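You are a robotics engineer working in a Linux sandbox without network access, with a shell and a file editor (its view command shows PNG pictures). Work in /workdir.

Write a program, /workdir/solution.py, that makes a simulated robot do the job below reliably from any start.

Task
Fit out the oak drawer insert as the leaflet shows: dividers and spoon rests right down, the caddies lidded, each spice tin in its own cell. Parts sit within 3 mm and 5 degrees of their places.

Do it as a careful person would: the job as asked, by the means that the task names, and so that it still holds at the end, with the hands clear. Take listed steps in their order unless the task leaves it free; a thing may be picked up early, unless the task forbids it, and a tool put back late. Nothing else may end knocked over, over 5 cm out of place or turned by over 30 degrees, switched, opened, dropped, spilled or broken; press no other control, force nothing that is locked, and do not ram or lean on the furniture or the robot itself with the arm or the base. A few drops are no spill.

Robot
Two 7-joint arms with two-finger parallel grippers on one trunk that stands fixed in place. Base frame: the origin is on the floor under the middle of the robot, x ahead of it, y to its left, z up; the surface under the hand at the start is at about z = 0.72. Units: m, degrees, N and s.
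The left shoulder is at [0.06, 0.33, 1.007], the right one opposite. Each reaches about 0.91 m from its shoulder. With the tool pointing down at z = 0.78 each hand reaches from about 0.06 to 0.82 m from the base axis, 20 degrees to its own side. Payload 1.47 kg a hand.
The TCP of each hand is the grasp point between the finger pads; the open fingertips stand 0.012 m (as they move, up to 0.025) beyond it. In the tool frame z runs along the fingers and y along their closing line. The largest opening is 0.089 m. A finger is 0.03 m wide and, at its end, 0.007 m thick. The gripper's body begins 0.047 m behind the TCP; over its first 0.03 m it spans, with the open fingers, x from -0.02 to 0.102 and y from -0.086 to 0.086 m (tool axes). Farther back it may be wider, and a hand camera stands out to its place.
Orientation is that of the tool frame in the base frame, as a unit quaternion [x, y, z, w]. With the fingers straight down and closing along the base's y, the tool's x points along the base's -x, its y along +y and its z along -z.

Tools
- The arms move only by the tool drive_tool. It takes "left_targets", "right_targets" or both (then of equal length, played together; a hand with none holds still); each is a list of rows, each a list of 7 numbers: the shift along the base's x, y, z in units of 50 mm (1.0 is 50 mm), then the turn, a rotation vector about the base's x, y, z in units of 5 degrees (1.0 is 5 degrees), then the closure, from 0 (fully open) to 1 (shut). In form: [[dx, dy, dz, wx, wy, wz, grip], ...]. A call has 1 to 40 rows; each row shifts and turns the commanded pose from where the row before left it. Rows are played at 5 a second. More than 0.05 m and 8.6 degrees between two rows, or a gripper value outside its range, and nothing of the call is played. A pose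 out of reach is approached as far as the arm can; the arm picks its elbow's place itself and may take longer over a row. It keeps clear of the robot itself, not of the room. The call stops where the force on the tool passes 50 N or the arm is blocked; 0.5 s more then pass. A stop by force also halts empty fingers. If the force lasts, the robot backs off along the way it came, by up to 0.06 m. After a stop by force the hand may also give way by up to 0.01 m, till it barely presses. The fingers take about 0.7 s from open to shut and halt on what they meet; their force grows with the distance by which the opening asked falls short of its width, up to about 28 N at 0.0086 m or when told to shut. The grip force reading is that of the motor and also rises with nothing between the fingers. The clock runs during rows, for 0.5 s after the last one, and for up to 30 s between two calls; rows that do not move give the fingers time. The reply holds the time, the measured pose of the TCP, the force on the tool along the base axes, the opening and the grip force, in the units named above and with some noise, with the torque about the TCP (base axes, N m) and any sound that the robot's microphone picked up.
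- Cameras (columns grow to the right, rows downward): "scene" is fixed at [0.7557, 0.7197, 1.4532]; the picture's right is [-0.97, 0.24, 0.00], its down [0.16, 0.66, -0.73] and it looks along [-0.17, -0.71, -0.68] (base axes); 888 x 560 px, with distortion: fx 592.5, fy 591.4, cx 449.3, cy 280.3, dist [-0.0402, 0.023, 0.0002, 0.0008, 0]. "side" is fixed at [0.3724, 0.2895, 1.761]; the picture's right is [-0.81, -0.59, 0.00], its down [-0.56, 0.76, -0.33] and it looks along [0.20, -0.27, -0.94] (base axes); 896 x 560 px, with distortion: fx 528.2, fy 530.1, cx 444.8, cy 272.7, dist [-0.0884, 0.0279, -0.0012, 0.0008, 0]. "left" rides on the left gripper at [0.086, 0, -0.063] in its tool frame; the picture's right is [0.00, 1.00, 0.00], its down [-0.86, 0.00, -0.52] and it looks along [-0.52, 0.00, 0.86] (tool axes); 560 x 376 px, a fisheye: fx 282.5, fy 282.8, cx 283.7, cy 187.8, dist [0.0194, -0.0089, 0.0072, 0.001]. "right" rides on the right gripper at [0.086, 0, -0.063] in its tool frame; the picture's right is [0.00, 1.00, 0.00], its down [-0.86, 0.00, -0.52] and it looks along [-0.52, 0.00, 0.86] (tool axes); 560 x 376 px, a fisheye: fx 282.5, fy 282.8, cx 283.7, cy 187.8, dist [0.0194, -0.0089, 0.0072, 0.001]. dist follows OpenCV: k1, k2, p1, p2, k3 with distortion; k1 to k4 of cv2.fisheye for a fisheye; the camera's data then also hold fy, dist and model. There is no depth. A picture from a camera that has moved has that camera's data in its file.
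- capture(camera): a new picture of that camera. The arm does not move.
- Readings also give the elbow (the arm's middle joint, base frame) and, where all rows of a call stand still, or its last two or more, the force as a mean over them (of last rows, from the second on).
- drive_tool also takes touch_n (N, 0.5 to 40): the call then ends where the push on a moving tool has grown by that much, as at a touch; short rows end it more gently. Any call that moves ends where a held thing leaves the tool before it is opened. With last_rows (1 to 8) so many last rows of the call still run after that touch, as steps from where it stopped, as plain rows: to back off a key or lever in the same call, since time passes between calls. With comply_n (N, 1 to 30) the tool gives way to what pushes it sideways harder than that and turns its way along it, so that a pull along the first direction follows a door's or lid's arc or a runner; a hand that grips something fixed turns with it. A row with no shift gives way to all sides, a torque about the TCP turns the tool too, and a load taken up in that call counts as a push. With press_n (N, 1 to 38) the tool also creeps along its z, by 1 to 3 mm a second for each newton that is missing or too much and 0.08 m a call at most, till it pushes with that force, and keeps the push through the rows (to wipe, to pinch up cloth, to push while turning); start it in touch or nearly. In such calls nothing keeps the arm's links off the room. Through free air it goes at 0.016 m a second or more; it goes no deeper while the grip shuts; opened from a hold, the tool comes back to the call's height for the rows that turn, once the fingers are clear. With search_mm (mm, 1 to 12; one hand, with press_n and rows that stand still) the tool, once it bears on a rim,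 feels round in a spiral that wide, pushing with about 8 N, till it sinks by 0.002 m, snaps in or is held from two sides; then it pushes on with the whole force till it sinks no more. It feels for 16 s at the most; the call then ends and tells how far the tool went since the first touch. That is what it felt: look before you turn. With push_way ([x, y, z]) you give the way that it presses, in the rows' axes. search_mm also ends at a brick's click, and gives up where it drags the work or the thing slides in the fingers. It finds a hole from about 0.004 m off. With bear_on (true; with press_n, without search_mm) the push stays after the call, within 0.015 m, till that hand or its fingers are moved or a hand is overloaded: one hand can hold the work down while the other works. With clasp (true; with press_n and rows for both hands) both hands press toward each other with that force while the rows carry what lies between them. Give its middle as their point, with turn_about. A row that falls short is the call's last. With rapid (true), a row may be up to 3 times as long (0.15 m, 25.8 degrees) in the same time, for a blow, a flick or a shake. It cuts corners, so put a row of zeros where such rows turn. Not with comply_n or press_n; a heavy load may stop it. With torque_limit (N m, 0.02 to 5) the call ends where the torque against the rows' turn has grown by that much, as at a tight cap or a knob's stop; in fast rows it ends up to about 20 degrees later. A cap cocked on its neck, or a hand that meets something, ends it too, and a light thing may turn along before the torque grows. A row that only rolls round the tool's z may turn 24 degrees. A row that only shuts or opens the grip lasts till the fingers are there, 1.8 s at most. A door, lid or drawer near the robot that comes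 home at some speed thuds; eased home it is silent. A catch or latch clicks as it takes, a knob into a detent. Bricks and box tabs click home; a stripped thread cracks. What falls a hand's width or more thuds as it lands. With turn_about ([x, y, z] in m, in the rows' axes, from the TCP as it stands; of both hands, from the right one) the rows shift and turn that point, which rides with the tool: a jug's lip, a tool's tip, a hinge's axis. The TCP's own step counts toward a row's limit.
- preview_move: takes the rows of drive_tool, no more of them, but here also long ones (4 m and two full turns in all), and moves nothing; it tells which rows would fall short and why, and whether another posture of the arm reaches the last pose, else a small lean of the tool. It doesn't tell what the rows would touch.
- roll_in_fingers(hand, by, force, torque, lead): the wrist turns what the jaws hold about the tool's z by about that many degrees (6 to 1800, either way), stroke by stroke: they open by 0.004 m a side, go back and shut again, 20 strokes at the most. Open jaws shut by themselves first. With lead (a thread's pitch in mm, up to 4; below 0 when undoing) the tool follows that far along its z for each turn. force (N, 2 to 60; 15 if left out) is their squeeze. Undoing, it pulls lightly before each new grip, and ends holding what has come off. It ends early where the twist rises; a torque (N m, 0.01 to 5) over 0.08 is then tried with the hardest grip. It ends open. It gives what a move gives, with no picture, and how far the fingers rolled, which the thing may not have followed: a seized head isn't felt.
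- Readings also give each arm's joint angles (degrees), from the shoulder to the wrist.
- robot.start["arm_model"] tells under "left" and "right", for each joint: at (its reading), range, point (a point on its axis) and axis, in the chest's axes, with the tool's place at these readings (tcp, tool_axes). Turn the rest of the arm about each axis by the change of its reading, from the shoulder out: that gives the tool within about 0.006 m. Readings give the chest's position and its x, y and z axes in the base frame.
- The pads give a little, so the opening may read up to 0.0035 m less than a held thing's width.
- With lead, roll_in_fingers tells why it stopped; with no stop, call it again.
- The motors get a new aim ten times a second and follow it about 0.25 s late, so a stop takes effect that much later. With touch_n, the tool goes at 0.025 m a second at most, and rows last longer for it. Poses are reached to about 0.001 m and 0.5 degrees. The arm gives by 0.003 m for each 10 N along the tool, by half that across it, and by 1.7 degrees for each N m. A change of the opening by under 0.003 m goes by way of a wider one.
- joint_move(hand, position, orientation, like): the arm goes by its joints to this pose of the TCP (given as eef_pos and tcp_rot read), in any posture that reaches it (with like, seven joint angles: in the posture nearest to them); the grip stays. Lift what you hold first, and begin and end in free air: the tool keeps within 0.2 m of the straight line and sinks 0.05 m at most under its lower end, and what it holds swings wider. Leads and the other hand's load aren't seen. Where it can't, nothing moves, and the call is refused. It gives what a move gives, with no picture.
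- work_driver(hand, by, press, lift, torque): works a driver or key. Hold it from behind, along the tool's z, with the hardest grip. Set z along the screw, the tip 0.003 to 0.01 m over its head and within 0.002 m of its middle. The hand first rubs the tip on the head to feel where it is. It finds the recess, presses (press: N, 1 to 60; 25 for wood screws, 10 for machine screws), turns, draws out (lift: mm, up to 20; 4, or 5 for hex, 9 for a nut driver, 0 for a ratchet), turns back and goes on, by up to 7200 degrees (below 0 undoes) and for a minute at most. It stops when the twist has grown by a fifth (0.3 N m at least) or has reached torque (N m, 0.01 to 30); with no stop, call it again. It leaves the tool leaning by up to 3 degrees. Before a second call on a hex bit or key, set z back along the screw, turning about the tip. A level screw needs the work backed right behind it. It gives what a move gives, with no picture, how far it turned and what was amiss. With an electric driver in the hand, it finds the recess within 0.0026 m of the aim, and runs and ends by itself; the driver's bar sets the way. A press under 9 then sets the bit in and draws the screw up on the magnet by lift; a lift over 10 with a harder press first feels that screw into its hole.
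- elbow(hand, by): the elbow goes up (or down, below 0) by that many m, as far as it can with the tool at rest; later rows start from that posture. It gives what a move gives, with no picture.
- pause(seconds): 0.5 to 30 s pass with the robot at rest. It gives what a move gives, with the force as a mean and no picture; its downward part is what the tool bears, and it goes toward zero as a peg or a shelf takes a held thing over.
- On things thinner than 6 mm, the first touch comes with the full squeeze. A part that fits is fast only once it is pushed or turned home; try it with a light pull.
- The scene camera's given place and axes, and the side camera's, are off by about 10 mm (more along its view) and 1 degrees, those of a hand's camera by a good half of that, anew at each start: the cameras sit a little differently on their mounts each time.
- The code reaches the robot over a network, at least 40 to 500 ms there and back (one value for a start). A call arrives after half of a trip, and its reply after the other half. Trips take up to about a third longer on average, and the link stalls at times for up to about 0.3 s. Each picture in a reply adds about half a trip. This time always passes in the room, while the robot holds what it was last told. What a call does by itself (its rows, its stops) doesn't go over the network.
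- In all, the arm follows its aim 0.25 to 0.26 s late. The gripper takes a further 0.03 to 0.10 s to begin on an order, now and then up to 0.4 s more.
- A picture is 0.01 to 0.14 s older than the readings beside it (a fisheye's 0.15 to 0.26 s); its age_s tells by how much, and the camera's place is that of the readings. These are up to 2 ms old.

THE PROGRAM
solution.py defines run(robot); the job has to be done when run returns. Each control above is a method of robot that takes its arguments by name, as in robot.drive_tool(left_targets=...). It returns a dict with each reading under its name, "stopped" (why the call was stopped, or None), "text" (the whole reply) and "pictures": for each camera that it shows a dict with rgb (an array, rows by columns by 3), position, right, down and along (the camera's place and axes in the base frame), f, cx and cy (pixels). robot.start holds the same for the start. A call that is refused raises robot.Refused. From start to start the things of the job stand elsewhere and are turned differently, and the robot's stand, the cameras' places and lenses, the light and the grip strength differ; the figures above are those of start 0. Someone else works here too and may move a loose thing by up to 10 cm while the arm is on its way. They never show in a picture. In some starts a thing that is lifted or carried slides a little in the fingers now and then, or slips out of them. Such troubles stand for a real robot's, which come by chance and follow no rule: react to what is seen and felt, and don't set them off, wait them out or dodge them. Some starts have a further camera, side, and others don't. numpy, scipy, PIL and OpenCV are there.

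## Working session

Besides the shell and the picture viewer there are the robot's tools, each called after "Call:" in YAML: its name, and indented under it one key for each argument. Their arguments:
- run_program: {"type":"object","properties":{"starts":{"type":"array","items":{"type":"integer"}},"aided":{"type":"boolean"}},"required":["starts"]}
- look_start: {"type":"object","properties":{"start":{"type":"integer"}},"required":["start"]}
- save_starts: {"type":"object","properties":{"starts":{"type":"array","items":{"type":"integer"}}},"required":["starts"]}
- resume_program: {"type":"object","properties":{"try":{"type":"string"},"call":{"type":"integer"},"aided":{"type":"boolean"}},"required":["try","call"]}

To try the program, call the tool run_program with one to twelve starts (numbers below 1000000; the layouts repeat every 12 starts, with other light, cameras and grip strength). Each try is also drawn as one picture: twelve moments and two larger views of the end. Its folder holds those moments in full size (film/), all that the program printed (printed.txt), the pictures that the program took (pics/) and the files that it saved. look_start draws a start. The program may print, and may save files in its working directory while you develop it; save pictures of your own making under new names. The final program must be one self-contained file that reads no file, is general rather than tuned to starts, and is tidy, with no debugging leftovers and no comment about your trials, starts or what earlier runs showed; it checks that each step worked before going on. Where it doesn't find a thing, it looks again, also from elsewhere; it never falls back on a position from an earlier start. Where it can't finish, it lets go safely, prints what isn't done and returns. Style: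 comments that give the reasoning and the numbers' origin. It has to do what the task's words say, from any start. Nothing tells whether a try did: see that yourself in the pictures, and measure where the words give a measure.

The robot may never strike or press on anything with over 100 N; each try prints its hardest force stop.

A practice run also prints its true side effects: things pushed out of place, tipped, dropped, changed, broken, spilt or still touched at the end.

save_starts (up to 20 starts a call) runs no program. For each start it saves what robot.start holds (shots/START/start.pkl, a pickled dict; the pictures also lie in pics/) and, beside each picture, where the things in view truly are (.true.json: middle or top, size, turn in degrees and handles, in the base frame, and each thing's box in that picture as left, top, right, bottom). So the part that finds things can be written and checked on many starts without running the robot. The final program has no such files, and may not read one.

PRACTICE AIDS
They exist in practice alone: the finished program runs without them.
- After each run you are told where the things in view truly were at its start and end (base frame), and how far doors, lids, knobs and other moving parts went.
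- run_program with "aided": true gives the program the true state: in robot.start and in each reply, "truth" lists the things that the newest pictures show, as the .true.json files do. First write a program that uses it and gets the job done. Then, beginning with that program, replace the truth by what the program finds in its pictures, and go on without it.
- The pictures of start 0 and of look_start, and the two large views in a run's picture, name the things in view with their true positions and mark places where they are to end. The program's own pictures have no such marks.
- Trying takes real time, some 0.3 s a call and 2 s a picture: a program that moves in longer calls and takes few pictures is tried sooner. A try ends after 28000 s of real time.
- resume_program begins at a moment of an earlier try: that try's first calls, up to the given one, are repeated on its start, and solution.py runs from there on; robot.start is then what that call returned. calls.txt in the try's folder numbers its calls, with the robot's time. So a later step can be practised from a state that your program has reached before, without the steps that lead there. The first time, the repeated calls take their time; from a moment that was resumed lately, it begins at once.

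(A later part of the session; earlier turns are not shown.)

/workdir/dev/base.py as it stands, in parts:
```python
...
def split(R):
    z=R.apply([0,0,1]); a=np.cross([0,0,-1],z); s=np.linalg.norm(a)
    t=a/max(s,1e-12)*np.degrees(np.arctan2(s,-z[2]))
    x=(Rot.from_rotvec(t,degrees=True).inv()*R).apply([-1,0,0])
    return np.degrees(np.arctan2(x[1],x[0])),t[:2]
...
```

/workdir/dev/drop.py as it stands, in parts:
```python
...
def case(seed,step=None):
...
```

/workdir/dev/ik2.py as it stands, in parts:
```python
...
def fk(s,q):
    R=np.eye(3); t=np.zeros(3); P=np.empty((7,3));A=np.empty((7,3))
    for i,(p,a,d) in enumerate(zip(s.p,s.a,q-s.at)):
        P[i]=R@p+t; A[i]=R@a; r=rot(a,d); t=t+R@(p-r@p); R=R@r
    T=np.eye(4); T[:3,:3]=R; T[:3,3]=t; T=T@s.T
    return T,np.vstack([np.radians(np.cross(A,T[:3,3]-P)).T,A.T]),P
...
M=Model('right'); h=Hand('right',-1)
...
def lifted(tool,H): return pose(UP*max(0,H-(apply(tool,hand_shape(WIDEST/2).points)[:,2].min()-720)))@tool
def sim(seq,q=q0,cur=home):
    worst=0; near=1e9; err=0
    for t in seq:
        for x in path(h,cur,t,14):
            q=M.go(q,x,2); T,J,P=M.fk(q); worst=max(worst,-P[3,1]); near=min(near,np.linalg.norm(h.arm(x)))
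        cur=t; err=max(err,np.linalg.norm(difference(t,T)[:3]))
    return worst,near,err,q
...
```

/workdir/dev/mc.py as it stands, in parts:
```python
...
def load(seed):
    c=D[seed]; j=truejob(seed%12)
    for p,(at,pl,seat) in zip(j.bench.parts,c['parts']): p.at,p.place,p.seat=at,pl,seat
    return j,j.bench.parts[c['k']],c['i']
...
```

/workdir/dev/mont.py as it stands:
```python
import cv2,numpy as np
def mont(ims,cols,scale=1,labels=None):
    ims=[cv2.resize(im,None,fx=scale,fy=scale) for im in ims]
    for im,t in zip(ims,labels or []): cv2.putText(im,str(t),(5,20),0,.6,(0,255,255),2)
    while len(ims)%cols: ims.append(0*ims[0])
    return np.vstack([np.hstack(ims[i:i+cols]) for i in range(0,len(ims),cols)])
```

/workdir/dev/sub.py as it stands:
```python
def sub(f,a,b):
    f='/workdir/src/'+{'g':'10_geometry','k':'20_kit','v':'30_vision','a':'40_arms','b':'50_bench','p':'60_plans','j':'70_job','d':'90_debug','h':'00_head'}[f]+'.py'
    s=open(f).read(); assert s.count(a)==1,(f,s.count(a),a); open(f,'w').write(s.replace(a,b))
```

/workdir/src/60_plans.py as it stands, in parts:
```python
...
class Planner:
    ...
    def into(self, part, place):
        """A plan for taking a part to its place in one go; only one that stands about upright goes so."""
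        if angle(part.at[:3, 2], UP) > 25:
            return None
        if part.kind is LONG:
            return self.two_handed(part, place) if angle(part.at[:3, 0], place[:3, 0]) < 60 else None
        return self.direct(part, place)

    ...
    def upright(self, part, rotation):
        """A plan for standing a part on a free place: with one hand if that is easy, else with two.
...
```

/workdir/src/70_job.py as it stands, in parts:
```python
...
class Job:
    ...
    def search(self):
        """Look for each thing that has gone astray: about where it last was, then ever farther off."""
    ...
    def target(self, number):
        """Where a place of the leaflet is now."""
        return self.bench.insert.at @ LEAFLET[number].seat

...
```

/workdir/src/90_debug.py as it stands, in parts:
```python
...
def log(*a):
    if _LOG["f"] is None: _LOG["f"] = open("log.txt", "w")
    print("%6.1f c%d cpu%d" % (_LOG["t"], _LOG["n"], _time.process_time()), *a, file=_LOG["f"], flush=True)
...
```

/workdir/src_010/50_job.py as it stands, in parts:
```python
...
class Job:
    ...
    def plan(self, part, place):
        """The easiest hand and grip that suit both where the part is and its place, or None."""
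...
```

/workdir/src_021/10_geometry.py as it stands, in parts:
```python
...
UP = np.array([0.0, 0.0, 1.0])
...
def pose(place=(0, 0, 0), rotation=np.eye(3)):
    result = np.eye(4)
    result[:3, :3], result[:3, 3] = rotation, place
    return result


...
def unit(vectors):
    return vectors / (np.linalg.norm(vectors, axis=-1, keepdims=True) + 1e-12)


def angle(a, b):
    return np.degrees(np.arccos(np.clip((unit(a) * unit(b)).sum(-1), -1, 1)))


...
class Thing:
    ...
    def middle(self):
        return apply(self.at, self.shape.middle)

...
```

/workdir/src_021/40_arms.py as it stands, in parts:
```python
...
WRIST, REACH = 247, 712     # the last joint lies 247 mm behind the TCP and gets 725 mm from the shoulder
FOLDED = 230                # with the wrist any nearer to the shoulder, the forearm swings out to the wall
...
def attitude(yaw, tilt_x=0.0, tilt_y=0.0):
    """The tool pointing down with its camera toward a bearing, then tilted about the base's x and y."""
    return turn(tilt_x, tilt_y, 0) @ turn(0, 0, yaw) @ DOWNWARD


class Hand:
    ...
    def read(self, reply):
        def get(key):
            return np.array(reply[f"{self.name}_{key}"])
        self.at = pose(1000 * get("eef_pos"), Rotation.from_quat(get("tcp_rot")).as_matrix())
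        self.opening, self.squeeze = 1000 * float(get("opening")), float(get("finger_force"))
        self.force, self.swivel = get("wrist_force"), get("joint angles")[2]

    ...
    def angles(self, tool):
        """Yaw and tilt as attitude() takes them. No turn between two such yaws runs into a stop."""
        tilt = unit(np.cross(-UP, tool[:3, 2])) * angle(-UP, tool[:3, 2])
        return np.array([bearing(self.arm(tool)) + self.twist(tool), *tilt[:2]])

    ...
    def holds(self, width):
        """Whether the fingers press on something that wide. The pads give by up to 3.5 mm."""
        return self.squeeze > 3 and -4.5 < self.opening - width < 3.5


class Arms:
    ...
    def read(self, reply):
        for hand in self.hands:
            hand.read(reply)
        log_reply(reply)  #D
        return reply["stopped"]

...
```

```bash
cd /workdir; cat src/10_geometry.py src/50_bench.py; cat src/00_head.py
```

```text
import collections
import copy
import functools
import itertools

import cv2
import numpy as np
from scipy import ndimage
from scipy.spatial.transform import Rotation

cv2.setNumThreads(1)


# ================================================================ poses

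UP = np.array([0.0, 0.0, 1.0])


def turn(*vector):
    """Rotation matrix of a rotation vector in degrees."""
    return cv2.Rodrigues(np.radians(np.array(vector, float)))[0]


def turn_vector(rotation):
    return Rotation.from_matrix(rotation).as_rotvec(degrees=True)


def pose(place=(0, 0, 0), rotation=np.eye(3)):
    result = np.eye(4)
    result[:3, :3], result[:3, 3] = rotation, place
    return result


def inverse(frame):
    return pose(-frame[:3, 3] @ frame[:3, :3], frame[:3, :3].T)


def apply(frame, points):
    return np.asarray(points) @ frame[:3, :3].T + frame[:3, 3]


def nudged(frame, step, pivot):
    """The frame shifted by step[:3] and turned by step[3:] about a pivot, in base axes."""
    rotation = turn(*step[3:])
    return pose(pivot + step[:3] - rotation @ pivot, rotation) @ frame


def difference(frame, other):
    """The shift and the turn, in base axes, that take the other frame to this one."""
    return np.r_[frame[:3, 3] - other[:3, 3], turn_vector(frame[:3, :3] @ other[:3, :3].T)]


def raised(frame, height):
    return pose(height * UP) @ frame


def unit(vectors):
    return vectors / (np.linalg.norm(vectors, axis=-1, keepdims=True) + 1e-12)


def angle(a, b):
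    return np.degrees(np.arccos(np.clip((unit(a) * unit(b)).sum(-1), -1, 1)))


def bearing(vectors):
    """The direction as seen from above: 0 along x, 90 along y."""
    return np.degrees(np.arctan2(vectors[..., 1], vectors[..., 0]))


def wrapped(degrees, period=360):
    return (degrees + period / 2) % period - period / 2


def spread(low, high, pitch):
    """Midpoints of equal steps, about a pitch long, from low to high."""
    count = max(1, round((high - low) / pitch))
    return low + (np.arange(count) + 0.5) * (high - low) / count


# ================================================================ shapes

TOP, OAK, WALNUT, RED, GREEN, YELLOW, BLACK, STEEL, GRIPPER = range(9)


def box(stuff, x, y, z):
    """A solid from its extent along each axis: (from, to), or one number for a centred width."""
    extents = [(-e / 2, e / 2) if np.isscalar(e) else sorted(e) for e in (x, y, z)]
    return stuff, False, extents


def disc(stuff, diameter, z):
    """A cylinder about the z axis."""
    return stuff, True, box(stuff, diameter, diameter, z)[2]


def between(length, gaps, width):
    """The stretches of a centred length that are left between gaps of the given width."""
    ends = [-length / 2, *(g + s * width / 2 for g in gaps for s in (-1, 1)), length / 2]
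    return list(zip(ends[::2], ends[1::2]))


class Shape:
    """A union of boxes and of cylinders along z, with sample points on its convex edges."""

    def __init__(self, solids, pitch=None):
        self.stuff, self.round, extents = map(np.array, zip(*solids))
        self.centres, self.halves = extents.mean(2), np.diff(extents)[..., 0] / 2
        self.low, self.high = extents[..., 0].min(0), extents[..., 1].max(0)
        self.middle, self.size = (self.low + self.high) / 2, self.high - self.low
        self.corners = self.middle + self.size / 2 * list(itertools.product((-1, 1), repeat=3))
        if pitch:
            self.sample_edges(pitch)

    def sample_edges(self, pitch):
        """Put points about a pitch apart on all edges, each with what it takes to find it in a picture."""
        rows = []                       # point, tangent, the two faces' normals, stuff, smooth
        for centre, half, is_round, stuff in zip(self.centres, self.halves, self.round, self.stuff):
            if is_round:
                for yaw, side in itertools.product(spread(0, 360, 57 * pitch / half[0]), (-1, 1)):
                    out, along, _ = turn(0, 0, yaw).T
                    rows.append((centre + out * half[0] + side * half[2] * UP, along, out, side * UP, stuff, False))
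                # A cylinder's outline depends on the view: lines every 6 degrees stand for it.
                for yaw, z in itertools.product(spread(0, 360, 6), spread(-half[2], half[2], pitch)):
                    before, out, after = (turn(0, 0, yaw + d)[:, 0] for d in (-3, 0, 3))
                    rows.append((centre + out * half[0] + z * UP, UP, before, after, stuff, True))
                continue
            for axis, a, b in itertools.product(range(3), (-1, 1), (-1, 1)):
                along, first, second = np.roll(np.eye(3), -axis, 0) * [[1], [a], [b]]
                for s in spread(-half[axis], half[axis], pitch):
                    rows.append((centre + (first + second) * half + s * along, along, first, second, stuff, False))
        points, tangents, first, second, stuff, smooth = map(np.array, zip(*rows))
        # Where solids abut there is no edge: just outside either face must be air.
        inside = np.where(smooth[:, None], 0.0, 0.05)
        keep = ((self.distance(points + 0.2 * first - inside * second) > 0)
                & (self.distance(points + 0.2 * second - inside * first) > 0))
        self.points, self.tangents, self.edge_stuff, self.smooth = (a[keep] for a in (points, tangents, stuff, smooth))
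        self.normals = np.stack([first, second], 1)[keep]
        # A board's long edges would fit any long thing: its ends and notches must count for as much.
        self.weights = np.where(np.abs(self.tangents[:, 0]) > 0.99, min(1, 2 * self.size[1:].max() / self.size[0]), 1)

    def distance(self, points):
        """Distance of points from the surface, below zero inside."""
        offset = np.abs(points[:, None] - self.centres)
        radial = np.hypot(offset[:, self.round, 0], offset[:, self.round, 1])
        offset[:, self.round, 0], offset[:, self.round, 1] = radial, 0
        offset -= self.halves
        return (np.linalg.norm(np.maximum(offset, 0), axis=2) + np.minimum(offset.max(2), 0)).min(1)

    def cast(self, origin, rays):
        """How far each ray goes before it enters the shape (inf for a miss), and what it meets."""
        start = origin - self.centres
        slope = 1 / (rays[:, None] + 1e-12)
        enter = -start * slope - self.halves * np.abs(slope)
        leave = -start * slope + self.halves * np.abs(slope)
        for k in np.flatnonzero(self.round):
            flat = (rays[:, :2] ** 2).sum(1) + 1e-12
            closest = -(rays[:, :2] @ start[k, :2]) / flat
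            chord = closest ** 2 - (start[k, :2] @ start[k, :2] - self.halves[k, 0] ** 2) / flat
            chord = np.where(chord > 0, np.sqrt(np.abs(chord)), -1)
            enter[:, k, 0], leave[:, k, 0] = closest - chord, closest + chord
        enter, leave = enter.max(2), leave.min(2)
        depth = np.where((enter < leave) & (enter > 0), enter, np.inf)
        return depth.min(1), self.stuff[depth.argmin(1)]


class Thing:
    """A shape at a pose; the pose is None while its whereabouts are unknown."""

    def __init__(self, shape, at=None, name="", held=False):
        self.shape, self.at, self.name, self.held = shape, at, name, held

    @property
    def middle(self):
        return apply(self.at, self.shape.middle)

    @property
    def corners(self):
        return apply(self.at, self.shape.corners)

    def distance(self, points, limit=8.0):
        """Distance of points from the thing, up to a limit."""
        local, result = apply(inverse(self.at), points), np.full(len(points), limit)
        near = (np.abs(local - self.shape.middle) < self.shape.size / 2 + limit).all(1)
        result[near] = np.minimum(limit, self.shape.distance(local[near]))
        return result

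    def beside(self, points):
        """Distance of points from the thing's outline as seen from above, below zero inside."""
        outline = cv2.convexHull(np.float32(self.corners[:, :2]))
        return np.array([-cv2.pointPolygonTest(outline, (float(x), float(y)), True) for x, y in points[:, :2]])


def cast(things, origin, rays):
    """Depth and stuff of the nearest of several things along each ray; a miss is the table top."""
    depth, stuff = np.full(len(rays), np.inf), np.full(len(rays), TOP)
    for thing in things:
        start, local = apply(inverse(thing.at), origin), rays @ thing.at[:3, :3]
        ends = (np.stack([thing.shape.low, thing.shape.high])[:, None] - start) / (local + 1e-12)
        near = np.flatnonzero(ends.min(0).max(1) < np.minimum(ends.max(0).min(1), depth))
        if len(near):
            found, met = thing.shape.cast(start, local[near])
            closer = found < depth[near]
            depth[near[closer]], stuff[near[closer]] = found[closer], met[closer]
    return depth, stuff


# ================================================================ what stands where

# The share of its edges that a picture bears out is 0.6 to 0.9 for a thing in its true pose. From
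# SEEN on a fit is believed, from FAIR on even among strange things, and from SURE on no better one is sought.
SEEN, FAIR, SURE = 0.4, 0.53, 0.65
BENCH = np.array([(240, -570), (860, 490)])     # the part of the table that the hands can reach


class Part(Thing):
    """The insert or one of its parts, with what has become of it so far."""

    def __init__(self, kind):
        super().__init__(kind.shape, None, kind.name)
        self.kind = kind
        self.place = self.seat = None   # once it is fitted: the number of its place, its pose in the insert
        self.checked = False            # seen there from all round
        self.last = None                # its last pose, if it has ever gone astray
        self.failed = []                # tool poses with which it couldn't be picked up or pushed

    def tried(self, tools):
        """How often each of these tool poses has failed, give or take 12 degrees and 6 mm."""
        return sum((np.abs(tools - failed)[..., :3, :] < (0.2, 0.2, 0.2, 6)).all((-1, -2)) for failed in self.failed)


class Bench:
    """What is known of the things on the table."""

    def __init__(self):
        self.table = 720.0              # as given; the calibration measures it
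        self.insert = Part(INSERT)
        self.parts = [Part(place.kind) for place in LEAFLET]
        self.racks, self.spots = [], []

    def scene(self, *without):
        return [t for t in [self.insert] + self.parts + self.racks if t.at is not None and t not in without]

    def missing(self):
        return [p for p in [self.insert] + self.parts if p.at is None and p.place is None]

    def put(self, part, at):
        """Note a part's pose, or None for one that has gone astray. The insert takes its parts along."""
        if at is None and part.at is not None:
            part.last = part.at
        part.at, part.place, part.checked = at, None, False
        for fitted in self.parts:
            if fitted.place is not None:
                fitted.at = None if self.insert.at is None else self.insert.at @ fitted.seat

    def lose(self, part, likely=None):
        """Note that a part has to be looked for, from a likely pose or else from where it was."""
        self.put(part, part.at if likely is None else likely)
        self.put(part, None)

    def note_layout(self):
        """Note the racks, which the dividers stand in, and where on the table the kit's parts stood."""
        for kind in (LONG, CROSS):
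            poses = [p.at for p in self.parts if p.kind is kind and p.at is not None]
            if poses:
                at = pose(np.mean(poses, 0)[:3, 3], poses[0][:3, :3])
                slots = sorted((inverse(at) @ other)[1, 3] for other in poses)
                self.racks.append(Thing(Shape(rack_solids(kind.shape.size[0], slots)), at, "rack"))
        self.spots = [thing.middle for thing in self.scene()]

    # ------------------------------------------------------------ room

    def top_under(self, points, margin, part):
        """Height of the highest thing, but for the part, within a margin of the verticals through points."""
        return max([self.table] + [t.corners[:, 2].max() for t in self.scene(part) if t.beside(points).min() < margin])

    def openness(self, part, at):
        """How freely a part would lie at a pose: its points' mean distance from other things, of
        which 40 mm is all that fingers need, less what it lies beyond the reach of an upright hand."""
        points = apply(at, part.shape.points[::len(part.shape.points) // 60])
        room = np.min([thing.beside(points) for thing in self.scene(part)], 0)
        return np.clip(room, -10, 40).mean() - max(0, apply(at, part.shape.middle)[0] - 740) / 3

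    def outside(self, points):
        """How far points lie beyond the outermost parts' middles. Out there stand things that
        aren't modelled: the leaflet, the wall, and other people's work."""
        known = np.array(self.spots + [thing.middle for thing in self.scene()])[:, :2]
        return np.maximum(points[..., :2] - known.max(0), (BENCH[0, 0], known[:, 1].min()) - points[..., :2]).max(-1)

    def clearance(self, tools, points, part):
        """For each tool pose, the distance of the hand's points from all but the part (up to 8 mm)."""
        points = points @ tools[:, :3, :3].transpose(0, 2, 1) + tools[:, None, :3, 3]
        height = points[..., 2] - self.table
        # The hand keeps within a funnel that opens upward from 50 mm outside the kit.
        distance = np.minimum(np.minimum(height, 8), np.minimum(50 + 0.4 * height, 130) - self.outside(points))
        low = (height < 130) & (distance.min(1) > 0)[:, None]
        if low.any():
            points, nearest = points[low], distance[low]
            least, most = points.min(0) - 8, points.max(0) + 8
            for thing in self.scene(part):
                if (thing.corners.max(0) > least).all() and (thing.corners.min(0) < most).all():
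                    nearest = np.minimum(nearest, thing.distance(points))
            distance[low] = nearest
        return distance.min(1)

    def gap(self, shape, at, part, share=0.02):
        """How far a shape at a pose is from the table and from all but the part; below 0 if more
        than a share of it is sunk in."""
        points = apply(at, shape.points)
        core = apply(at, shape.points - 2 * shape.normals.sum(1))       # 2 mm inside its edges
        others = self.scene(part)
        if points[:, 2].min() < self.table - 3 or any((t.distance(core) < -0.5).mean() > share for t in others):
            return -1.0
        return max(0, min([points[:, 2].min() - self.table] + [t.distance(points).min() for t in others]))

    # ------------------------------------------------------------ finding things

    def best_fit(self, part, poses, views, doubt):
        """Fit a part from each of some poses; the best of those in which it could lie, with its support."""
        best, scene, length = (0.0, poses[0]), self.scene(), part.shape.size[0]
        guesses = [Thing(part.shape, at) for at in poses]
        ranked = sorted(((fit(guess, views, scene, doubt), guess) for guess in guesses), key=lambda found: -found[0])
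        for score, guess in ranked[:8]:
            # It may have caught on the wrong one of like edges, such as teeth or a board's two faces:
            # it is shifted about, slid along its length and rolled round that, while that helps.
            before = 0.4 * SEEN
            while score > max(before + 0.02, 0.6 * best[0]) and best[0] < SURE:
                before, axes = score, guess.at[:3, :3]
                own = np.abs(np.kron(np.eye(2), axes.T)) @ doubt
                fit(guess, views, scene, doubt, (11, 11, 0, 0, 0, 200 / part.shape.size.max()))
                for search in ((0, 7, 7, 14, 0, 0), (length / 8, 0, 0, 0, 0, 0)):
                    score = fit(guess, views, scene, own, tuple(search * (own > 2)), axes)
            gap = self.gap(part.shape, guess.at, part)
            log("candidate", part.name, round(score, 2), show(guess.at), round(gap, 1))  #D
            if score > best[0] and 0 <= gap < RACK + 2:
                best = (score, guess.at)
        return best

    def seek(self, part, views, area, lies, level, rises, doubt, count):
        """The best fit from the count likeliest poses that differ, or from its flips."""
        kind, poses = part.kind, []
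        for at in proposals(kind, lies, level, rises, views, area, self.scene()):
            if (not any(np.less(kind.mismatch(at, other), (10, 20)).all() for other in poses)
                    and self.gap(kind.shape, raised(at, 3), part, 0.25) >= 0):
                poses.append(at)
            if len(poses) == count:
                break
        if not poses:
            return 0.0, None
        best = self.best_fit(part, poses, views, doubt)
        flipped = [best[1] @ flip for flip in kind.flips if len(lies) > 1 or flip[2, 2] > 0.9]
        return max(best, self.best_fit(part, flipped, views, doubt), key=lambda found: found[0]) if flipped else best

    def find(self, part, views, area=BENCH):
        """Look for a part that stands upright, on the table or in its rack."""
        level = self.table + RACK * (part.kind in (LONG, CROSS))
        score, at = self.seek(part, views, area, [np.eye(3)], level, 0, (5, 5, 1, 0.01, 0.01, 5), 5)
        log("find", part.name, round(score, 2), at is not None and show(at))  #D
        if score > SEEN:
            self.put(part, at)
        elif part.last is None and score > 0.7 * SEEN:
            part.last = at              # too faint to believe, but the first place to look again

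    def find_fallen(self, part, views, area):
        """Look for a part in any pose, up to 75 mm over the table: about as it last was, flat on
        a face, or else leaning. A likelier way to lie wins unless another fits clearly better."""
        flat = [lie for lie in part.kind.lies if np.abs(lie[2]).max() > 0.9999]
        free, level = (5, 5, 5, 10, 10, 10), (5, 5, 5, 0.01, 0.01, 5)
        # The insert and the racks have many long oak edges, on which a divider would seem to fit.
        views = [view.knowing(self.scene()) for view in views]
        score, at = (0.0, None) if part.last is None else self.best_fit(part, [part.last], views, free)
        for lies, rises, doubt, count in ((flat, 15, level, 10), (part.kind.lies, 12, free, 24)):
            if score < SURE:
                found = self.seek(part, views, area, lies, self.table, rises, doubt, count)
                log("hunt", count, part.name, round(found[0], 2), found[1] is not None and show(found[1]))  #D
                if found[0] > score + 0.04:
                    score, at = found
        log("fallen", part.name, round(score, 2), at is not None and show(at))  #D
        # Outside the kit, other things may look a little like a part: a fit has to be better there.
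        if score > SEEN and (score > FAIR or self.outside(apply(at, part.shape.middle)) < 50):
            ways = [at @ flip for flip in CADDY.flips if part.kind is CADDY]
            self.put(part, max([at] + ways, key=lambda way: gape(way, views, self.scene())) if ways else at)

    def confirm(self, part, views):
        """Refine a resting part's pose in new views; returns whether they bear it out."""
        guess, radius, scene = Thing(part.shape, part.at), part.shape.size.max() / 2, self.scene(part)
        # If someone has moved it a little, some of its edges may fit on others: a poor fit is tried farther off.
        for reach in (6, 22):
            score = fit(guess, views, scene, (2, 2, 0.2, 0.01, 0.01, min(3, 100 / radius)),
                        (reach, reach, 0, 0, 0, min(6, 350 / radius)))
            if score > FAIR:
                break
        log("confirm", part.name, round(score, 2), delta(guess.at, part.at))  #D
        seen = score > 0.8 * SEEN and (part.kind is not CADDY or gape(guess.at, views, scene) > -0.3)
        if seen:
            self.put(part, guess.at)
        return seen

    def take_in(self, part, views, spot):
        """Look for a part in views about a spot, and see whether the loose things there still stand as they did."""
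        area = np.array([spot[:2] - 130, spot[:2] + 130])
        near = [p for p in [self.insert] + self.parts if p.at is not None and p.place is None
                and p.distance(np.array([[*spot[:2], p.middle[2]]]), 999.0)[0] < 110]
        # The insert goes first, as it hides most; the others last, as the part may be hiding them.
        for thing in sorted(near + [part], key=lambda p: (p is not self.insert, p is not part)):
            if thing.at is None or not self.confirm(thing, views):
                self.lose(thing)
                (self.find if thing is self.insert else self.find_fallen)(thing, views, area)
"""Fit out the oak drawer insert as its leaflet shows.

The fits are tighter than the cameras' given places are exact, so all seeing is done with the two
hand cameras, calibrated on the insert itself: a model of each part is moved until its edges lie
on those in the pictures. The leaflet's steps are then taken in their order. Each part is looked at
again just before it is gripped, as someone may have moved it, and once more in the fingers, where
it may have slid. It is lowered by touch, and each finished step is measured from all round.
Whatever goes wrong ends in one routine: put down what is held, find again what is in doubt,
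and take up the earliest step that isn't done.

Lengths are in mm, angles in degrees and forces in N; only the calls to the robot use its units.
A pose is a 4 by 4 matrix in the base frame, and a step is three shifts and three turns.
"""
```

```bash
cd /workdir/dev; cat > ik4.py <<'E'
from ik2 import *
A=np.vstack([pickle.load(open(f'ik2_{i}.pkl','rb')) for i in (0,1)])
print(M.p.round(0)); print(M.a.round(2))
T,J,P=M.fk(q0); print(P.round(0), np.linalg.norm(P[3]-P[1]), np.linalg.norm(P[5]-P[3]), np.linalg.norm(P[6]-P[3]))
arm=A[:,3:6]; tools=np.array([pose(a[11:14],attitude(*a[6:9])) for a in A])
d=np.linalg.norm(arm,axis=1)
# nearest over the rise
near=np.hypot(np.hypot(arm[:,0],arm[:,1]),np.clip(0,arm[:,2],arm[:,2]+70))
# angle between tool z and arm direction, in the arm's vertical plane
U,F=300,430
def bend(arm,z):
    d=np.linalg.norm(arm,axis=1); c=np.clip((F*F+d*d-U*U)/(2*F*d),-1,1); u=unit(arm); v=unit(-UP+u*u[:,2:]*1)
    fore=u*c[:,None]+v*np.sqrt(1-c*c)[:,None]
    return angle(fore,z),fore
b,fore=bend(arm,tools[:,:3,2])
bad=A[:,0]>485
print('worst near near2 |d| bend | arm | yaw tx ty')
o=np.argsort(-A[:,0])[:45]
print(np.c_[A[o,0],A[o,1],near[o],d[o],b[o],A[o,3:9],A[o,11:14]].round(0))
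E
python3 ik4.py
```

```text
[[  60. -330. 1007.]
 [  60. -330. 1007.]
 [  10. -456. 1267.]
 [  57. -440. 1284.]
 [ 367. -277. 1258.]
 [ 367. -277. 1258.]
 [ 432. -237. 1160.]]
[[ 0.   0.   1. ]
 [-0.9  0.4  0. ]
 [-0.2 -0.4  0.9]
 [-0.4  0.8  0.3]
 [ 0.8  0.5 -0.3]
 [-0.5  0.8  0. ]
 [ 0.   0.  -1. ]]
[[  60. -330. 1007.]
 [  60. -330. 1007.]
 [ -57. -307. 1275.]
 [ -10. -316. 1296.]
 [ 325. -385. 1217.]
 [ 325. -385. 1217.]
 [ 400. -400. 1120.]] 297.68194071404184 351.16608606160634 453.75934720178486
worst near near2 |d| bend | arm | yaw tx ty
[[ 606.  248.  248.  259.   37.  221. -112.  -75.   37.   20.  -47.  457. -368.  775.]
 [ 602.  251.  251.  260.   26.  207. -142.  -67. -107.   -5.  -49.  454. -490.  779.]
 [ 586.  251.  251.  256.   26.  239.  -77.  -53.   -7.   14.  -46.  473. -353.  788.]
 [ 583.  235.  235.  248.   41.  156. -176.  -78.  -45.   11.  -47.  395. -464.  764.]
 [ 568.  326.  326.  333.   17.  282. -163.  -70.   26.   -4.  -41.  504. -507.  751.]
 [ 535.  246.  246.  250.   36.  244.   34.  -41.  129.   39.  -19.  380. -143.  788.]
 [ 535.  226.  226.  230.   27.  209.  -87.  -42.  -50.   11.  -25.  374. -370.  747.]
 [ 532.  343.  343.  347.   16.  338.  -58.  -50.   75.    4.  -50.  587. -373.  799.]
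 [ 524.  225.  225.  231.   26.  224.  -26.  -50.   45.   22.  -26.  391. -269.  753.]
 [ 523.  239.  238.  239.   46.  221.  -90.  -13.   81.   31.  -30.  398. -299.  813.]
 [ 521.  249.  249.  254.   20.  211. -133.  -47.   35.   -9.  -49.  455. -496.  799.]
 [ 513.  263.  263.  269.   47.  178. -193.  -60.   48.   24.  -30.  360. -427.  754.]
 [ 512.  234.  234.  235.   28.  225.   66.  -21.   50.   28.  -17.  354. -150.  778.]
 [ 501.  266.  266.  272.   14.  242. -110.  -59.   93.   -2.  -40.  460. -447.  758.]
 [ 490.  263.  263.  264.   50.  212. -155.  -27.   46.   28.  -30.  390. -374.  795.]
 [ 490.  244.  244.  252.   18.  238.  -57.  -61.   61.  -17.  -48.  479. -449.  790.]
 [ 481.  272.  272.  277.   13.  268.  -47.  -56.  -44.   -1.  -47.  507. -380.  782.]
 [ 479.  280.  279.  287.   11.  277.  -36.  -64.   35.    7.  -37.  486. -340.  748.]
 [ 475.  258.  258.  268.   22.  255.   38.  -72.  129.   27.  -34.  447. -187.  755.]
 [ 474.  319.  319.  319.   40.  292.  129.    1.  -74.   -9.  -12.  405. -238.  769.]
 [ 466.  290.  290.  292.   24.  290.  -14.  -31.  128.   19.  -26.  456. -267.  766.]
 [ 461.  262.  262.  264.   34.  261.   23.  -33.  128.   27.  -13.  373. -195.  760.]
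 [ 460.  288.  288.  289.   40.  244. -153.  -27.   91.   17.  -20.  389. -411.  759.]
 [ 460.  254.  254.  256.   27.  146. -208.  -33.  -44.   -4.  -23.  303. -556.  748.]
 [ 455.  306.  306.  308.   20.  291.   94.  -37.  143.   27.  -23.  443. -125.  770.]
 [ 455.  270.  270.  270.    8.  267.   39.  -15.  -49.   14.  -39.  480. -237.  806.]
 [ 453.  362.  362.  368.   34.  349.   95.  -69.  -87.  -27.  -33.  539. -341.  757.]
 [ 449.  294.  294.  294.   22.  283.  -78.  -12.  -49.  -14.  -20.  428. -465.  770.]
 [ 449.  258.  258.  269.   14.  228. -121.  -76. -114.  -24.  -37.  433. -543.  753.]
 [ 445.  237.  237.  238.    6.  236.   17.  -15. -106.   10.  -42.  460. -274.  811.]
 [ 444.  231.  231.  232.   19.  176. -149.  -22.   90.   -8.  -32.  366. -511.  778.]
 [ 443.  406.  445.  447.   18.  407. -179.  -43.   25.   -3.  -30.  591. -522.  751.]
 [ 441.  251.  251.  251.   44.  227. -106.  -18.  108.   20.  -15.  349. -354.  765.]
 [ 440.  232.  232.  232.   45.  194.  122.   32.  156.    9.   -7.  286. -170.  797.]
 [ 439.  270.  270.  270.   13.  267.  -41.   -4.  -84.    2.  -35.  467. -362.  800.]
 [ 435.  384.  384.  384.   16.  381.  -46.   -3. -126.    4.  -33.  576. -361.  798.]
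 [ 433.  391.  397.  397.    5.  371. -142.  -11.  -98.  -20.  -39.  584. -549.  818.]
 [ 431.  232.  232.  238.   36.  220.  -73.  -54.  -33.   27.  -38.  428. -299.  784.]
 [ 430.  402.  404.  405.   11.  388. -113.  -32. -135.   -4.  -33.  583. -460.  769.]
 [ 430.  238.  238.  238.   54.  205.  119.   25.  150.    0.    0.  263. -210.  785.]
 [ 427.  292.  292.  293.   13.  287.  -52.  -26.  105.    4.  -33.  480. -367.  773.]
 [ 425.  311.  311.  317.   13.  290. -113.  -62.   43.  -26.  -37.  492. -543.  769.]
 [ 421.  246.  246.  246.   41.  221.  109.   -6.  153.    4.   -4.  298. -204.  756.]
 [ 419.  258.  258.  258.   28.  255.  -24.   26.  -26.   11.  -29.  432. -310.  820.]
 [ 417.  254.  254.  255.   29.  254.  -15.  -17.   97.   14.  -18.  389. -285.  762.]]
```

```bash
cd /workdir; ls runs | sed 's/_start.*//' | uniq -c | tail -12; cat > dev/el.py <<'E'
import re,glob,sys
for f in sorted(glob.glob('/workdir/runs/0[12]*_start*/log.txt')):
    L=open(f).read().split('\n'); last=''; prev=0
    for i,l in enumerate(L):
        if '  > ' not in l and 'truth' not in l and 'settle' not in l and 'candidate' not in l: last=l
        m=re.search(r' r (\[[^\]]*\]) o\S+ F\[[^\]]*\] j\[([^\]]*)\]',l)
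        if m:
            j=list(map(int,m.group(2).split(',')))
            if len(j)==4:
                if j[3]<-470 and prev>=-470: print(f.split('/')[3],m.group(1),j,'|',last[:150])
                prev=j[3]
E
python3 dev/el.py | tail -70
```

```text
      2 012
      4 013
      8 014
     12 015
      8 016
     12 017
     12 018
     12 019
     12 020
     12 021
     12 022
     12 023
012_start0 [398.0, -338.8, 970.6] [-54, 81, 35, -537] |   67.0 c52 cpu1 proposals insert 231
012_start8 [399.4, -339.7, 968.1] [-55, 80, 35, -543] |   66.3 c52 cpu1 proposals insert 231
013_start11 [377.9, -266.9, 1076.3] [-41, 92, -139, -511] | 
013_start12 [391.7, -246.3, 1068.1] [-43, 89, -139, -497] | 
013_start13 [399.9, -232.8, 1064.0] [-44, 87, -139, -485] | 
014_start16 [387.7, -252.6, 1076.2] [-41, 90, -140, -498] | 
014_start17 [399.0, -234.8, 1076.5] [-43, 89, -139, -486] | 
014_start19 [395.9, -239.4, 1075.1] [-43, 89, -139, -491] | 
014_start19 [371.0, -91.5, 987.0] [-43, 16, -50, -521] | 1309.0 c683 cpu137 take over left [-20. -47.  28.] 58 [ 0.  0. 43.]
014_start20 [384.0, -258.5, 1076.3] [-41, 91, -139, -506] | 
015_start25 [428.9, -278.2, 1003.2] [-56, 81, -141, -511] | 
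015_start27 [557.4, -335.2, 1020.9] [-85, 84, -153, -482] | 
015_start28 [441.5, -241.9, 984.5] [-61, 76, -137, -498] | 
015_start29 [401.4, -230.7, 1076.5] [-44, 88, -139, -483] | 
015_start30 [378.8, -265.9, 1076.3] [-41, 92, -139, -514] | 
015_start31 [411.4, -212.3, 1038.4] [-47, 81, -138, -472] | 
015_start32 [460.8, -231.6, 1016.2] [-63, 80, -138, -482] | 
015_start34 [382.1, -261.3, 1076.4] [-41, 92, -139, -509] | 
016_start38 [377.4, -268.2, 1076.2] [-41, 92, -139, -518] | 
016_start41 [391.8, -245.9, 1064.8] [-42, 88, -139, -493] | 
017_start46 [569.5, -311.7, 1012.4] [-87, 85, -149, -484] | 
017_start48 [383.5, -259.2, 1076.4] [-41, 91, -139, -509] | 
017_start50 [404.8, -292.0, 1034.5] [-43, 82, -149, -482] | 
017_start52 [404.0, -225.6, 1054.8] [-45, 85, -139, -481] | 
018_start56 [391.9, -246.4, 1076.5] [-42, 90, -139, -494] | 
018_start56 [328.4, -249.1, 886.4] [-51, 39, -77, -498] | 1499.7 c860 cpu224 search curry tin [ 360. -210.  720.]
018_start57 [380.8, -263.7, 1076.1] [-41, 92, -139, -506] | 
018_start58 [555.2, -324.5, 997.4] [-87, 79, -153, -481] | 
018_start59 [395.5, -240.8, 1076.3] [-43, 89, -139, -490] | 
018_start61 [408.8, -217.2, 1027.3] [-48, 80, -138, -477] | 
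018_start61 [333.5, -250.2, 888.3] [-53, 39, -73, -506] | 1495.7 c836 cpu256 search curry tin [ 360. -210.  720.]
018_start62 [386.2, -255.7, 1076.3] [-42, 91, -139, -504] | 
018_start64 [397.8, -236.7, 1039.1] [-45, 84, -138, -493] | 
018_start66 [392.9, -245.1, 1076.5] [-42, 90, -139, -494] | 
018_start66 [345.4, -83.1, 975.2] [-22, 8, -112, -489] | 1496.5 c851 cpu268 take over left [-120.  -28.   48.] 56 [-2.  0. 67.]
019_start69 [423.0, -308.6, 1010.7] [-50, 79, -150, -491] | 
019_start70 [577.5, -288.2, 1000.8] [-89, 84, -146, -481] | 
019_start71 [557.1, -289.5, 1003.8] [-86, 82, -147, -478] | 
019_start72 [394.2, -241.9, 1074.4] [-43, 89, -139, -494] | 
019_start74 [390.9, -247.8, 1053.3] [-43, 87, -139, -500] | 
019_start75 [406.0, -222.2, 1064.4] [-44, 86, -139, -476] | 
019_start76 [397.3, -237.7, 1076.6] [-43, 89, -139, -487] | 
019_start78 [396.3, -239.4, 1076.3] [-43, 89, -139, -492] | 
020_start79 [377.5, -268.2, 1076.2] [-41, 92, -139, -516] | 
020_start80 [400.2, -232.4, 1051.5] [-44, 85, -139, -487] | 
020_start81 [396.2, -239.3, 1060.7] [-43, 87, -139, -489] | 
020_start83 [405.7, -222.8, 1071.3] [-44, 87, -139, -472] | 
020_start85 [418.1, -297.9, 1031.0] [-46, 81, -151, -477] | 
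020_start86 [403.3, -226.9, 1064.0] [-44, 86, -139, -477] | 
020_start88 [406.8, -220.9, 1040.2] [-46, 82, -138, -478] | 
020_start89 [384.6, -257.0, 1073.4] [-42, 91, -139, -503] | 
022_start107 [459.4, -246.0, 1017.7] [-62, 80, -140, -485] | 
022_start108 [381.5, -261.4, 1072.8] [-41, 91, -139, -509] | 
022_start110 [389.8, -249.3, 1066.1] [-42, 88, -139, -495] | 
022_start112 [401.3, -230.3, 1074.5] [-44, 88, -139, -481] | 
023_start116 [438.1, -230.1, 1076.1] [-56, 93, -133, -501] | 
023_start117 [437.1, -316.3, 998.8] [-55, 77, -151, -489] | 
023_start118 [382.5, -261.0, 1076.5] [-41, 91, -139, -507] | 
023_start120 [399.5, -234.1, 1076.5] [-43, 89, -139, -487] | 
023_start121 [402.5, -228.3, 1041.2] [-46, 83, -138, -483] | 
023_start122 [363.3, -194.1, 818.9] [-73, -10, -130, -544] | 1118.3 c704 cpu262 plan thyme tin 15.7 56 {'right': (array([ 62.,  40., -21.]), array([10., -0., 54.]))}
023_start123 [559.3, -271.8, 979.2] [-89, 79, -144, -474] | 
023_start124 [382.5, -260.7, 1076.3] [-41, 91, -139, -506] | 
023_start125 [407.8, -218.5, 1076.2] [-45, 87, -139, -473] | 
023_start126 [405.5, -223.2, 1076.2] [-44, 88, -139, -474] | 
```

```bash
cd /workdir/dev; cat >> ik4.py <<'E'
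print()
for F0,k in ((230,0),(230,120),(230,170),(240,160),(250,140),(230,200)):
    ok=d>F0+k*np.maximum(0,tools[:,0,2])
    print(F0,k,'kept',ok.mean().round(3),np.sort(A[ok,0])[::-1][:8].round(0))
E
python3 ik4.py | tail -7; cat lib.py | head -40; cat drop.py | head -60
```

```text
230 0 kept 1.0 [606. 602. 586. 583. 568. 535. 535. 532.]
230 120 kept 0.962 [568. 532. 474. 466. 461. 460. 455. 453.]
230 170 kept 0.947 [474. 460. 455. 453. 449. 443. 435. 433.]
240 160 kept 0.939 [474. 455. 453. 443. 435. 433. 430. 417.]
250 140 kept 0.934 [474. 455. 453. 443. 435. 433. 430. 417.]
230 200 kept 0.937 [474. 455. 453. 443. 435. 433. 430. 430.]
import sys,glob,pickle,json,time,os
sys.path.insert(0,'/workdir/dev')
from mont import mont
for _f in sorted(glob.glob('/workdir/src/[1-8]*.py')): exec(compile(open(_f).read(),_f,'exec'))
def loadpic(f):
    p=json.load(open(f[:-4]+'.json')); p['rgb']=cv2.imread(f)[:,:,::-1].copy(); return p
KD={'oak drawer insert':INSERT,'long divider':LONG,'cross divider':CROSS,'spoon rest':REST,'walnut caddy':CADDY,'caddy lid':LID,**{k+' tin':v for k,v in TINS.items()}}
SH={k:v.shape for k,v in KD.items()}; KN={v.name:v for v in KD.values()}
VERB=[0]
def log(*a):
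    if VERB[0]: print(*a)
def log_reply(r): pass
def delta(A, B): return np.r_[A[:3, 3] - B[:3, 3], turn_vector(A[:3, :3] @ B[:3, :3].T)].round(2).tolist()
def truth(n):
    T={}
    for f in glob.glob(f'/workdir/shots/{n%12}/pics/*.true.json'):
        for t in json.load(open(f))['things']: T[(t['name'],tuple(t['centre']))]=t
    return [Thing(SH[t['name']],pose([t['centre'][0]*1e3,t['centre'][1]*1e3,t['foot_top_z'][0]*1e3],turn(0,0,t['yaw'])),t['name']) for t in T.values()]
def survey_files(n): return [x for x in sorted(glob.glob(f'/workdir/runs/007_start{n}/pics/*.png')) if '000_' not in x]
MOUNT=pose([86.4,0,-63.6],Rotation.from_matrix(np.array([[0,1,0],[-.8563,0,-.5165],[-.5165,0,.8563]]).T).as_matrix())
class FakeHand:
    def __init__(s,n): s.name=n; s.opening=88.9; s.mount_error=np.eye(4); s.white=np.ones(3)
def mkview(f,h,opening=88.9):
    p=loadpic(f); h.opening=opening
    h.at=pose(np.array(p['position'])*1e3,Rotation.from_matrix(np.array([p['right'],p['down'],p['along']]).T).as_matrix())@inverse(MOUNT)
    return View(p,h)
def survey(n):
    H={k:FakeHand(k) for k in ('left','right')}
    return H,[mkview(f,H['right' if 'right' in f else 'left']) for f in survey_files(n)]
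def yaw(T): return np.degrees(np.arctan2(T[1,0],T[0,0]))
def show(T): return f"{T[0,3]:.2f} {T[1,3]:.2f} {T[2,3]:.2f} yaw {yaw(T):.2f} tilt {angle(T[:3,2],UP):.1f}"
def overlay(v,things,scene,k=2,gamma=0.7,crop=None):
    im=cv2.resize((np.clip(v.rgb/255,0,1)**gamma*255).astype(np.uint8)[:,:,::-1],None,fx=k,fy=k,interpolation=cv2.INTER_CUBIC); pts=[]
    for t in things:
        for e in edges_of(t,[v],scene,0):
            o,m=e.match(np.zeros(len(e.points)),1.3); pts.append(e.pixels)
            for p,mm in zip(e.pixels,m):
                cv2.circle(im,tuple(np.rint(((p+0.5)*k-0.5)*16).astype(int)),14,(0,255,0) if mm>0.5 else (0,255,255) if mm>0.2 else (255,0,255),-1,cv2.LINE_AA,4)
    if crop and pts:
        c=(np.concatenate(pts).min(0)+np.concatenate(pts).max(0))/2*k
"""My own drop model (MuJoCo, from the measured shapes): plausible poses of fallen parts."""
from lib import *
import mujoco
def geoms(shape,extra=''):
    return ''.join(f'<geom type="{"cylinder" if r else "box"}" pos="{c[0]/1e3} {c[1]/1e3} {c[2]/1e3}" size="{(f"{h[0]/1e3} {h[2]/1e3}" if r else f"{h[0]/1e3} {h[1]/1e3} {h[2]/1e3}")}" {extra}/>' for r,c,h in zip(shape.round,shape.centres,shape.halves))
def pq(T): return T[:3,3]/1e3, Rotation.from_matrix(T[:3,:3]).as_quat()[[3,0,1,2]]
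def attr(T): p,q=pq(T); return f'pos="{p[0]} {p[1]} {p[2]}" quat="{q[0]} {q[1]} {q[2]} {q[3]}"'
def simulate(b,part,vel=None,push=None,T=2.0):
    free=[part]+[p for p in b.parts if p is not part and p.place is None and p.at is not None and part.distance(apply(p.at,p.shape.corners),999.).min()<90 and p.kind not in (LONG,CROSS)]
    x='<mujoco><option timestep="0.001" cone="elliptic"/><default><geom friction="0.5 0.002 0.0004" condim="6" density="550" solref="0.004 0.6"/></default><worldbody>'
    x+=f'<geom type="box" pos="0.6 0 0.67" size="0.38 0.9 0.05"/><geom type="box" pos="0.6 -0.64 0.9" size="1 0.05 0.3"/>'
    for t in free: x+=f'<body {attr(t.at)}><freejoint/>{geoms(t.shape)}</body>'
    for t in b.scene(*free): x+=f'<body {attr(t.at)}>{geoms(t.shape)}</body>'
    if push is not None: x+=f'<body mocap="true" {attr(push[0])}>{geoms(Shape(finger_solids(0)))}</body>'
    m=mujoco.MjModel.from_xml_string(x+'</worldbody></mujoco>'); d=mujoco.MjData(m)
    if vel is not None: d.qvel[:6]=vel
    if push is not None:
        p0=d.mocap_pos[0].copy(); n=int(np.linalg.norm(push[1])/0.04)
        for k in range(n): d.mocap_pos[0]=p0+push[1]/1e3*k/n; mujoco.mj_step(m,d)
        for k in range(500): d.mocap_pos[0,2]+=0.0002; mujoco.mj_step(m,d)
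    mujoco.mj_step(m,d,int(T*1000))
    for i,t in enumerate(free):
        q=d.qpos[7*i:7*i+7]; t.at=pose(q[:3]*1e3,Rotation.from_quat(q[[4,5,6,3]]).as_matrix())
def case(seed,step=None):
    rng=np.random.default_rng(seed); n=seed%12; i=int(rng.integers(15)) if step is None else step
    j=truejob(n); b=j.bench
    for k in range(i+1):
        part=min([p for p in b.parts if p.kind is LEAFLET[k].kind and p.place is None],key=lambda p: np.linalg.norm(p.middle[:2]-(300,0)))
        if k<i: part.at=j.target(k); j.accept(part,k)
    place=j.target(i); place=min((place@s for s in part.kind.symmetries),key=lambda T:angle(T[:3,0],part.at[:3,0]))
    h=max(b.top_under(np.vstack(np.linspace(part.corners,apply(place,part.shape.corners),30)),20,part),782)+15
    share=[0,rng.uniform(0,.5),rng.uniform(0,1)][rng.choice(3,p=[.35,.45,.2] if seed<1000 else [.15,.2,.65])]
    a=raised(part.at,h-part.at[2,3]); e=raised(place,max(h-place[2,3],0))
    part.at=nudged(a,share*difference(e,a),a[:3,3])
    spin=rng.normal(0,2.5,3)*(np.array([1,.1,.1]) if part.kind is LONG else np.array([1,.4,.4]) if part.kind is CROSS else 1)
    simulate(b,part,np.r_[unit(e[:3,3]-a[:3,3])*0.1*(share>0)+rng.normal(0,0.06,3)*[1,1,0],spin])
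    return j,part,i,share
if __name__=='__main__':
    out={}
    for seed in range(int(sys.argv[1]),int(sys.argv[2])):
        j,part,i,share=case(seed,seed//12%15); b=j.bench
        out[seed]=dict(i=i,share=share,k=b.parts.index(part),parts=[(p.at,p.place,p.seat) for p in b.parts])
    pickle.dump(out,open(f'drops{sys.argv[1]}.pkl','wb'))
```

```bash
cd /workdir/dev; cp -r ../src ../src_023; (timeout 280 python3 m6.py 24 100 > m6_before_a.txt 2>&1 &) ; timeout 280 python3 m6.py 100 180 > m6_before_b.txt 2>&1; sleep 5; cat m6_before_a.txt m6_before_b.txt | awk '{print $2}' | sort | uniq -c; wc -l m6_before_*.txt
```

```text
    109 ok
  76 m6_before_a.txt
  33 m6_before_b.txt
 109 total
```

```bash
cd /workdir/dev; python3 - <<'E'
from sub import sub
sub('a',"""FOLDED = 230                # with the wrist any nearer to the shoulder, the forearm swings out to the wall
""","""FOLDED = 230                # with the wrist any nearer to the shoulder, the elbow swings out to the wall
""")
sub('a',"""        A sideways tilt takes up 0.7 of its angle from the last joint's range, and with the wrist
        close to the shoulder the elbow swings out. Tool and wrist stay behind a slanting line that
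        keeps them 40 mm from the other hand where that is parked.\"\"\"
        arm = self.arm(tools)
""","""        A sideways tilt takes up 0.7 of its angle from the last joint's range. Fingers that point
        forward straighten the wrist, and by the arm's model the elbow then swings out up to 170 mm
        sooner. Tool and wrist stay behind a slanting line that keeps them 40 mm from the other
        hand where that is parked.\"\"\"
        arm = self.arm(tools)
        unfolded = np.linalg.norm(arm, axis=-1) > FOLDED + 170 * np.maximum(0, tools[..., 0, 2])
""")
sub('a',"""        possible = (own_side & (reach < REACH) & (np.linalg.norm(arm, axis=-1) > FOLDED) & (arm[..., 0] > 130)
                    & (tilt < steepest) & (twist < np.minimum(135, 160 - 0.7 * tilt)))
""","""        possible = (own_side & unfolded & (reach < REACH) & (arm[..., 0] > 130) & (tilt < steepest)
                    & (twist < np.minimum(135, 160 - 0.7 * tilt)))
""")
E
(timeout 400 python3 m6.py 24 100 > m6_after_a.txt 2>&1 &) ; timeout 400 python3 m6.py 100 133 > m6_after_b.txt 2>&1; sleep 20; cat m6_after_a.txt m6_after_b.txt | awk '{print $2}' | sort | uniq -c; for s in a b; do diff <(sed 's/ [0-9]*s$//' m6_before_$s.txt) <(sed 's/ [0-9]*s$//' m6_after_$s.txt); done
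```

```text
    109 ok
11c11
< 110 ok 11 pepper tin 0.47 (411 -210 748) tilt 89 alone14
---
> 110 ok 11 pepper tin 0.47 (411 -210 748) tilt 89 over18
15c15
< 114 ok 11 pepper tin 0.36 (450 -183 748) tilt 89 alone15
---
> 114 ok 11 pepper tin 0.36 (450 -183 748) tilt 89 over16
```

```bash
cd /workdir/dev; cat > m7.py <<'E'
from drop import *
import ik2
from ik2 import sim,lifted,q0,home
def tool(at,plan): return at@list(plan.holds.values())[0]
for seed in range(int(sys.argv[1]),int(sys.argv[2])):
    i=4+seed//12%11; j,part,i,share=case(seed,i); P=j.planner
    if part.middle[2]<700 or P.into(part,j.target(i)): continue
    p=P.upright(part,j.target(i)[:3,:3])
    if not p: continue
    first=list(p.holds)[0].name; t=tool(part.at,p)
    if not p.relay:
        if first=='left': continue
        e=tool(p.place,p); seq=[lifted(t,120),t,lifted(t,90),lifted(e,90),e,lifted(e,120)]; kind='alone'
    elif first=='right':
        m=tool(p.place,p); seq=[lifted(t,120),t,lifted(t,120),m,m@pose(-110*UP),home]; kind='giver'
    else:
        m=tool(p.place,p.relay); e=tool(p.relay.place,p.relay); seq=[m@pose(-130*UP),m,lifted(e,90),e,lifted(e,120)]; kind='taker'
    w=[sim(seq[:k+1])[0] for k in range(len(seq))]
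    print(seed,part.name,kind,np.round(w),'err %.1f'%sim(seq)[2], ik2.h.angles(m if p.relay else t).round(),flush=True)
E
(timeout 420 python3 m7.py 1000 1260 > m7a.txt 2>&1 &); timeout 420 python3 m7.py 1260 1520 > m7b.txt 2>&1; sleep 3; cat m7a.txt m7b.txt | wc -l; cat m7a.txt m7b.txt | python3 -c "
import sys,re
R=[]
for l in sys.stdin:
    m=re.search(r'\[([^\]]*)\]',l)
    if m: R.append((max(map(float,m.group(1).split())),l.strip()))
    else: print(l)
for w,l in sorted(R)[::-1][:25]: print(l)
"
```

```text
67
1012 pepper tin giver [333. 333. 338. 457. 480. 480.] err 0.2 [ 71.  49. -13.]
1283 pepper tin giver [316. 327. 327. 387. 459. 459.] err 0.0 [125.  42. -23.]
1315 curry tin giver [354. 354. 355. 442. 458. 458.] err 0.0 [125.  42. -23.]
1019 pepper tin giver [316. 330. 330. 332. 409. 409.] err 0.0 [125.  42. -23.]
1026 paprika tin giver [339. 339. 339. 383. 401. 401.] err 0.0 [34. 45. 37.]
1273 pepper tin giver [321. 328. 328. 331. 396. 396.] err 0.0 [150.  37. -22.]
1298 thyme tin alone [383. 391. 391. 391. 391. 391.] err 0.0 [-72.  40.  18.]
1051 curry tin giver [337. 342. 342. 342. 383. 383.] err 0.0 [125.  42. -23.]
1047 curry tin giver [328. 334. 334. 334. 380. 380.] err 0.0 [121.  23. -19.]
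1296 thyme tin giver [332. 348. 348. 348. 377. 377.] err 0.0 [ 60.  36. -21.]
1310 curry tin giver [323. 328. 328. 347. 372. 372.] err 0.0 [-27.  41. -15.]
1029 paprika tin giver [325. 326. 326. 326. 372. 372.] err 0.0 [-30.  37. -22.]
1274 pepper tin alone [368. 368. 368. 368. 368. 368.] err 0.0 [ 43.  39. -22.]
1015 pepper tin giver [326. 326. 326. 326. 368. 368.] err 0.0 [124.  22. -18.]
1039 thyme tin giver [329. 329. 329. 329. 366. 366.] err 0.0 [ 60.  36. -21.]
1038 thyme tin giver [346. 353. 353. 353. 366. 366.] err 0.0 [121.  23. -19.]
1318 curry tin alone [355. 363. 363. 363. 363. 363.] err 0.0 [-66.  39.  21.]
1043 thyme tin alone [363. 363. 363. 363. 363. 363.] err 0.2 [-13.  11.  42.]
1037 thyme tin giver [339. 343. 343. 343. 363. 363.] err 0.0 [121.  23. -19.]
1311 curry tin alone [347. 362. 362. 362. 362. 362.] err 0.0 [-96.  43. -10.]
1035 thyme tin giver [330. 330. 330. 330. 361. 361.] err 0.0 [ 54.  28. -22.]
1027 paprika tin alone [353. 361. 361. 361. 361. 361.] err 0.0 [82. 44.  2.]
1049 curry tin alone [358. 358. 358. 358. 358. 358.] err 0.0 [ 71.  40. -19.]
1018 pepper tin giver [328. 334. 334. 334. 358. 358.] err 0.0 [ 53.  47. -17.]
1324 spoon rest taker [356. 356. 356. 356. 356.] err 0.0 [-20.  35. -20.]
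```

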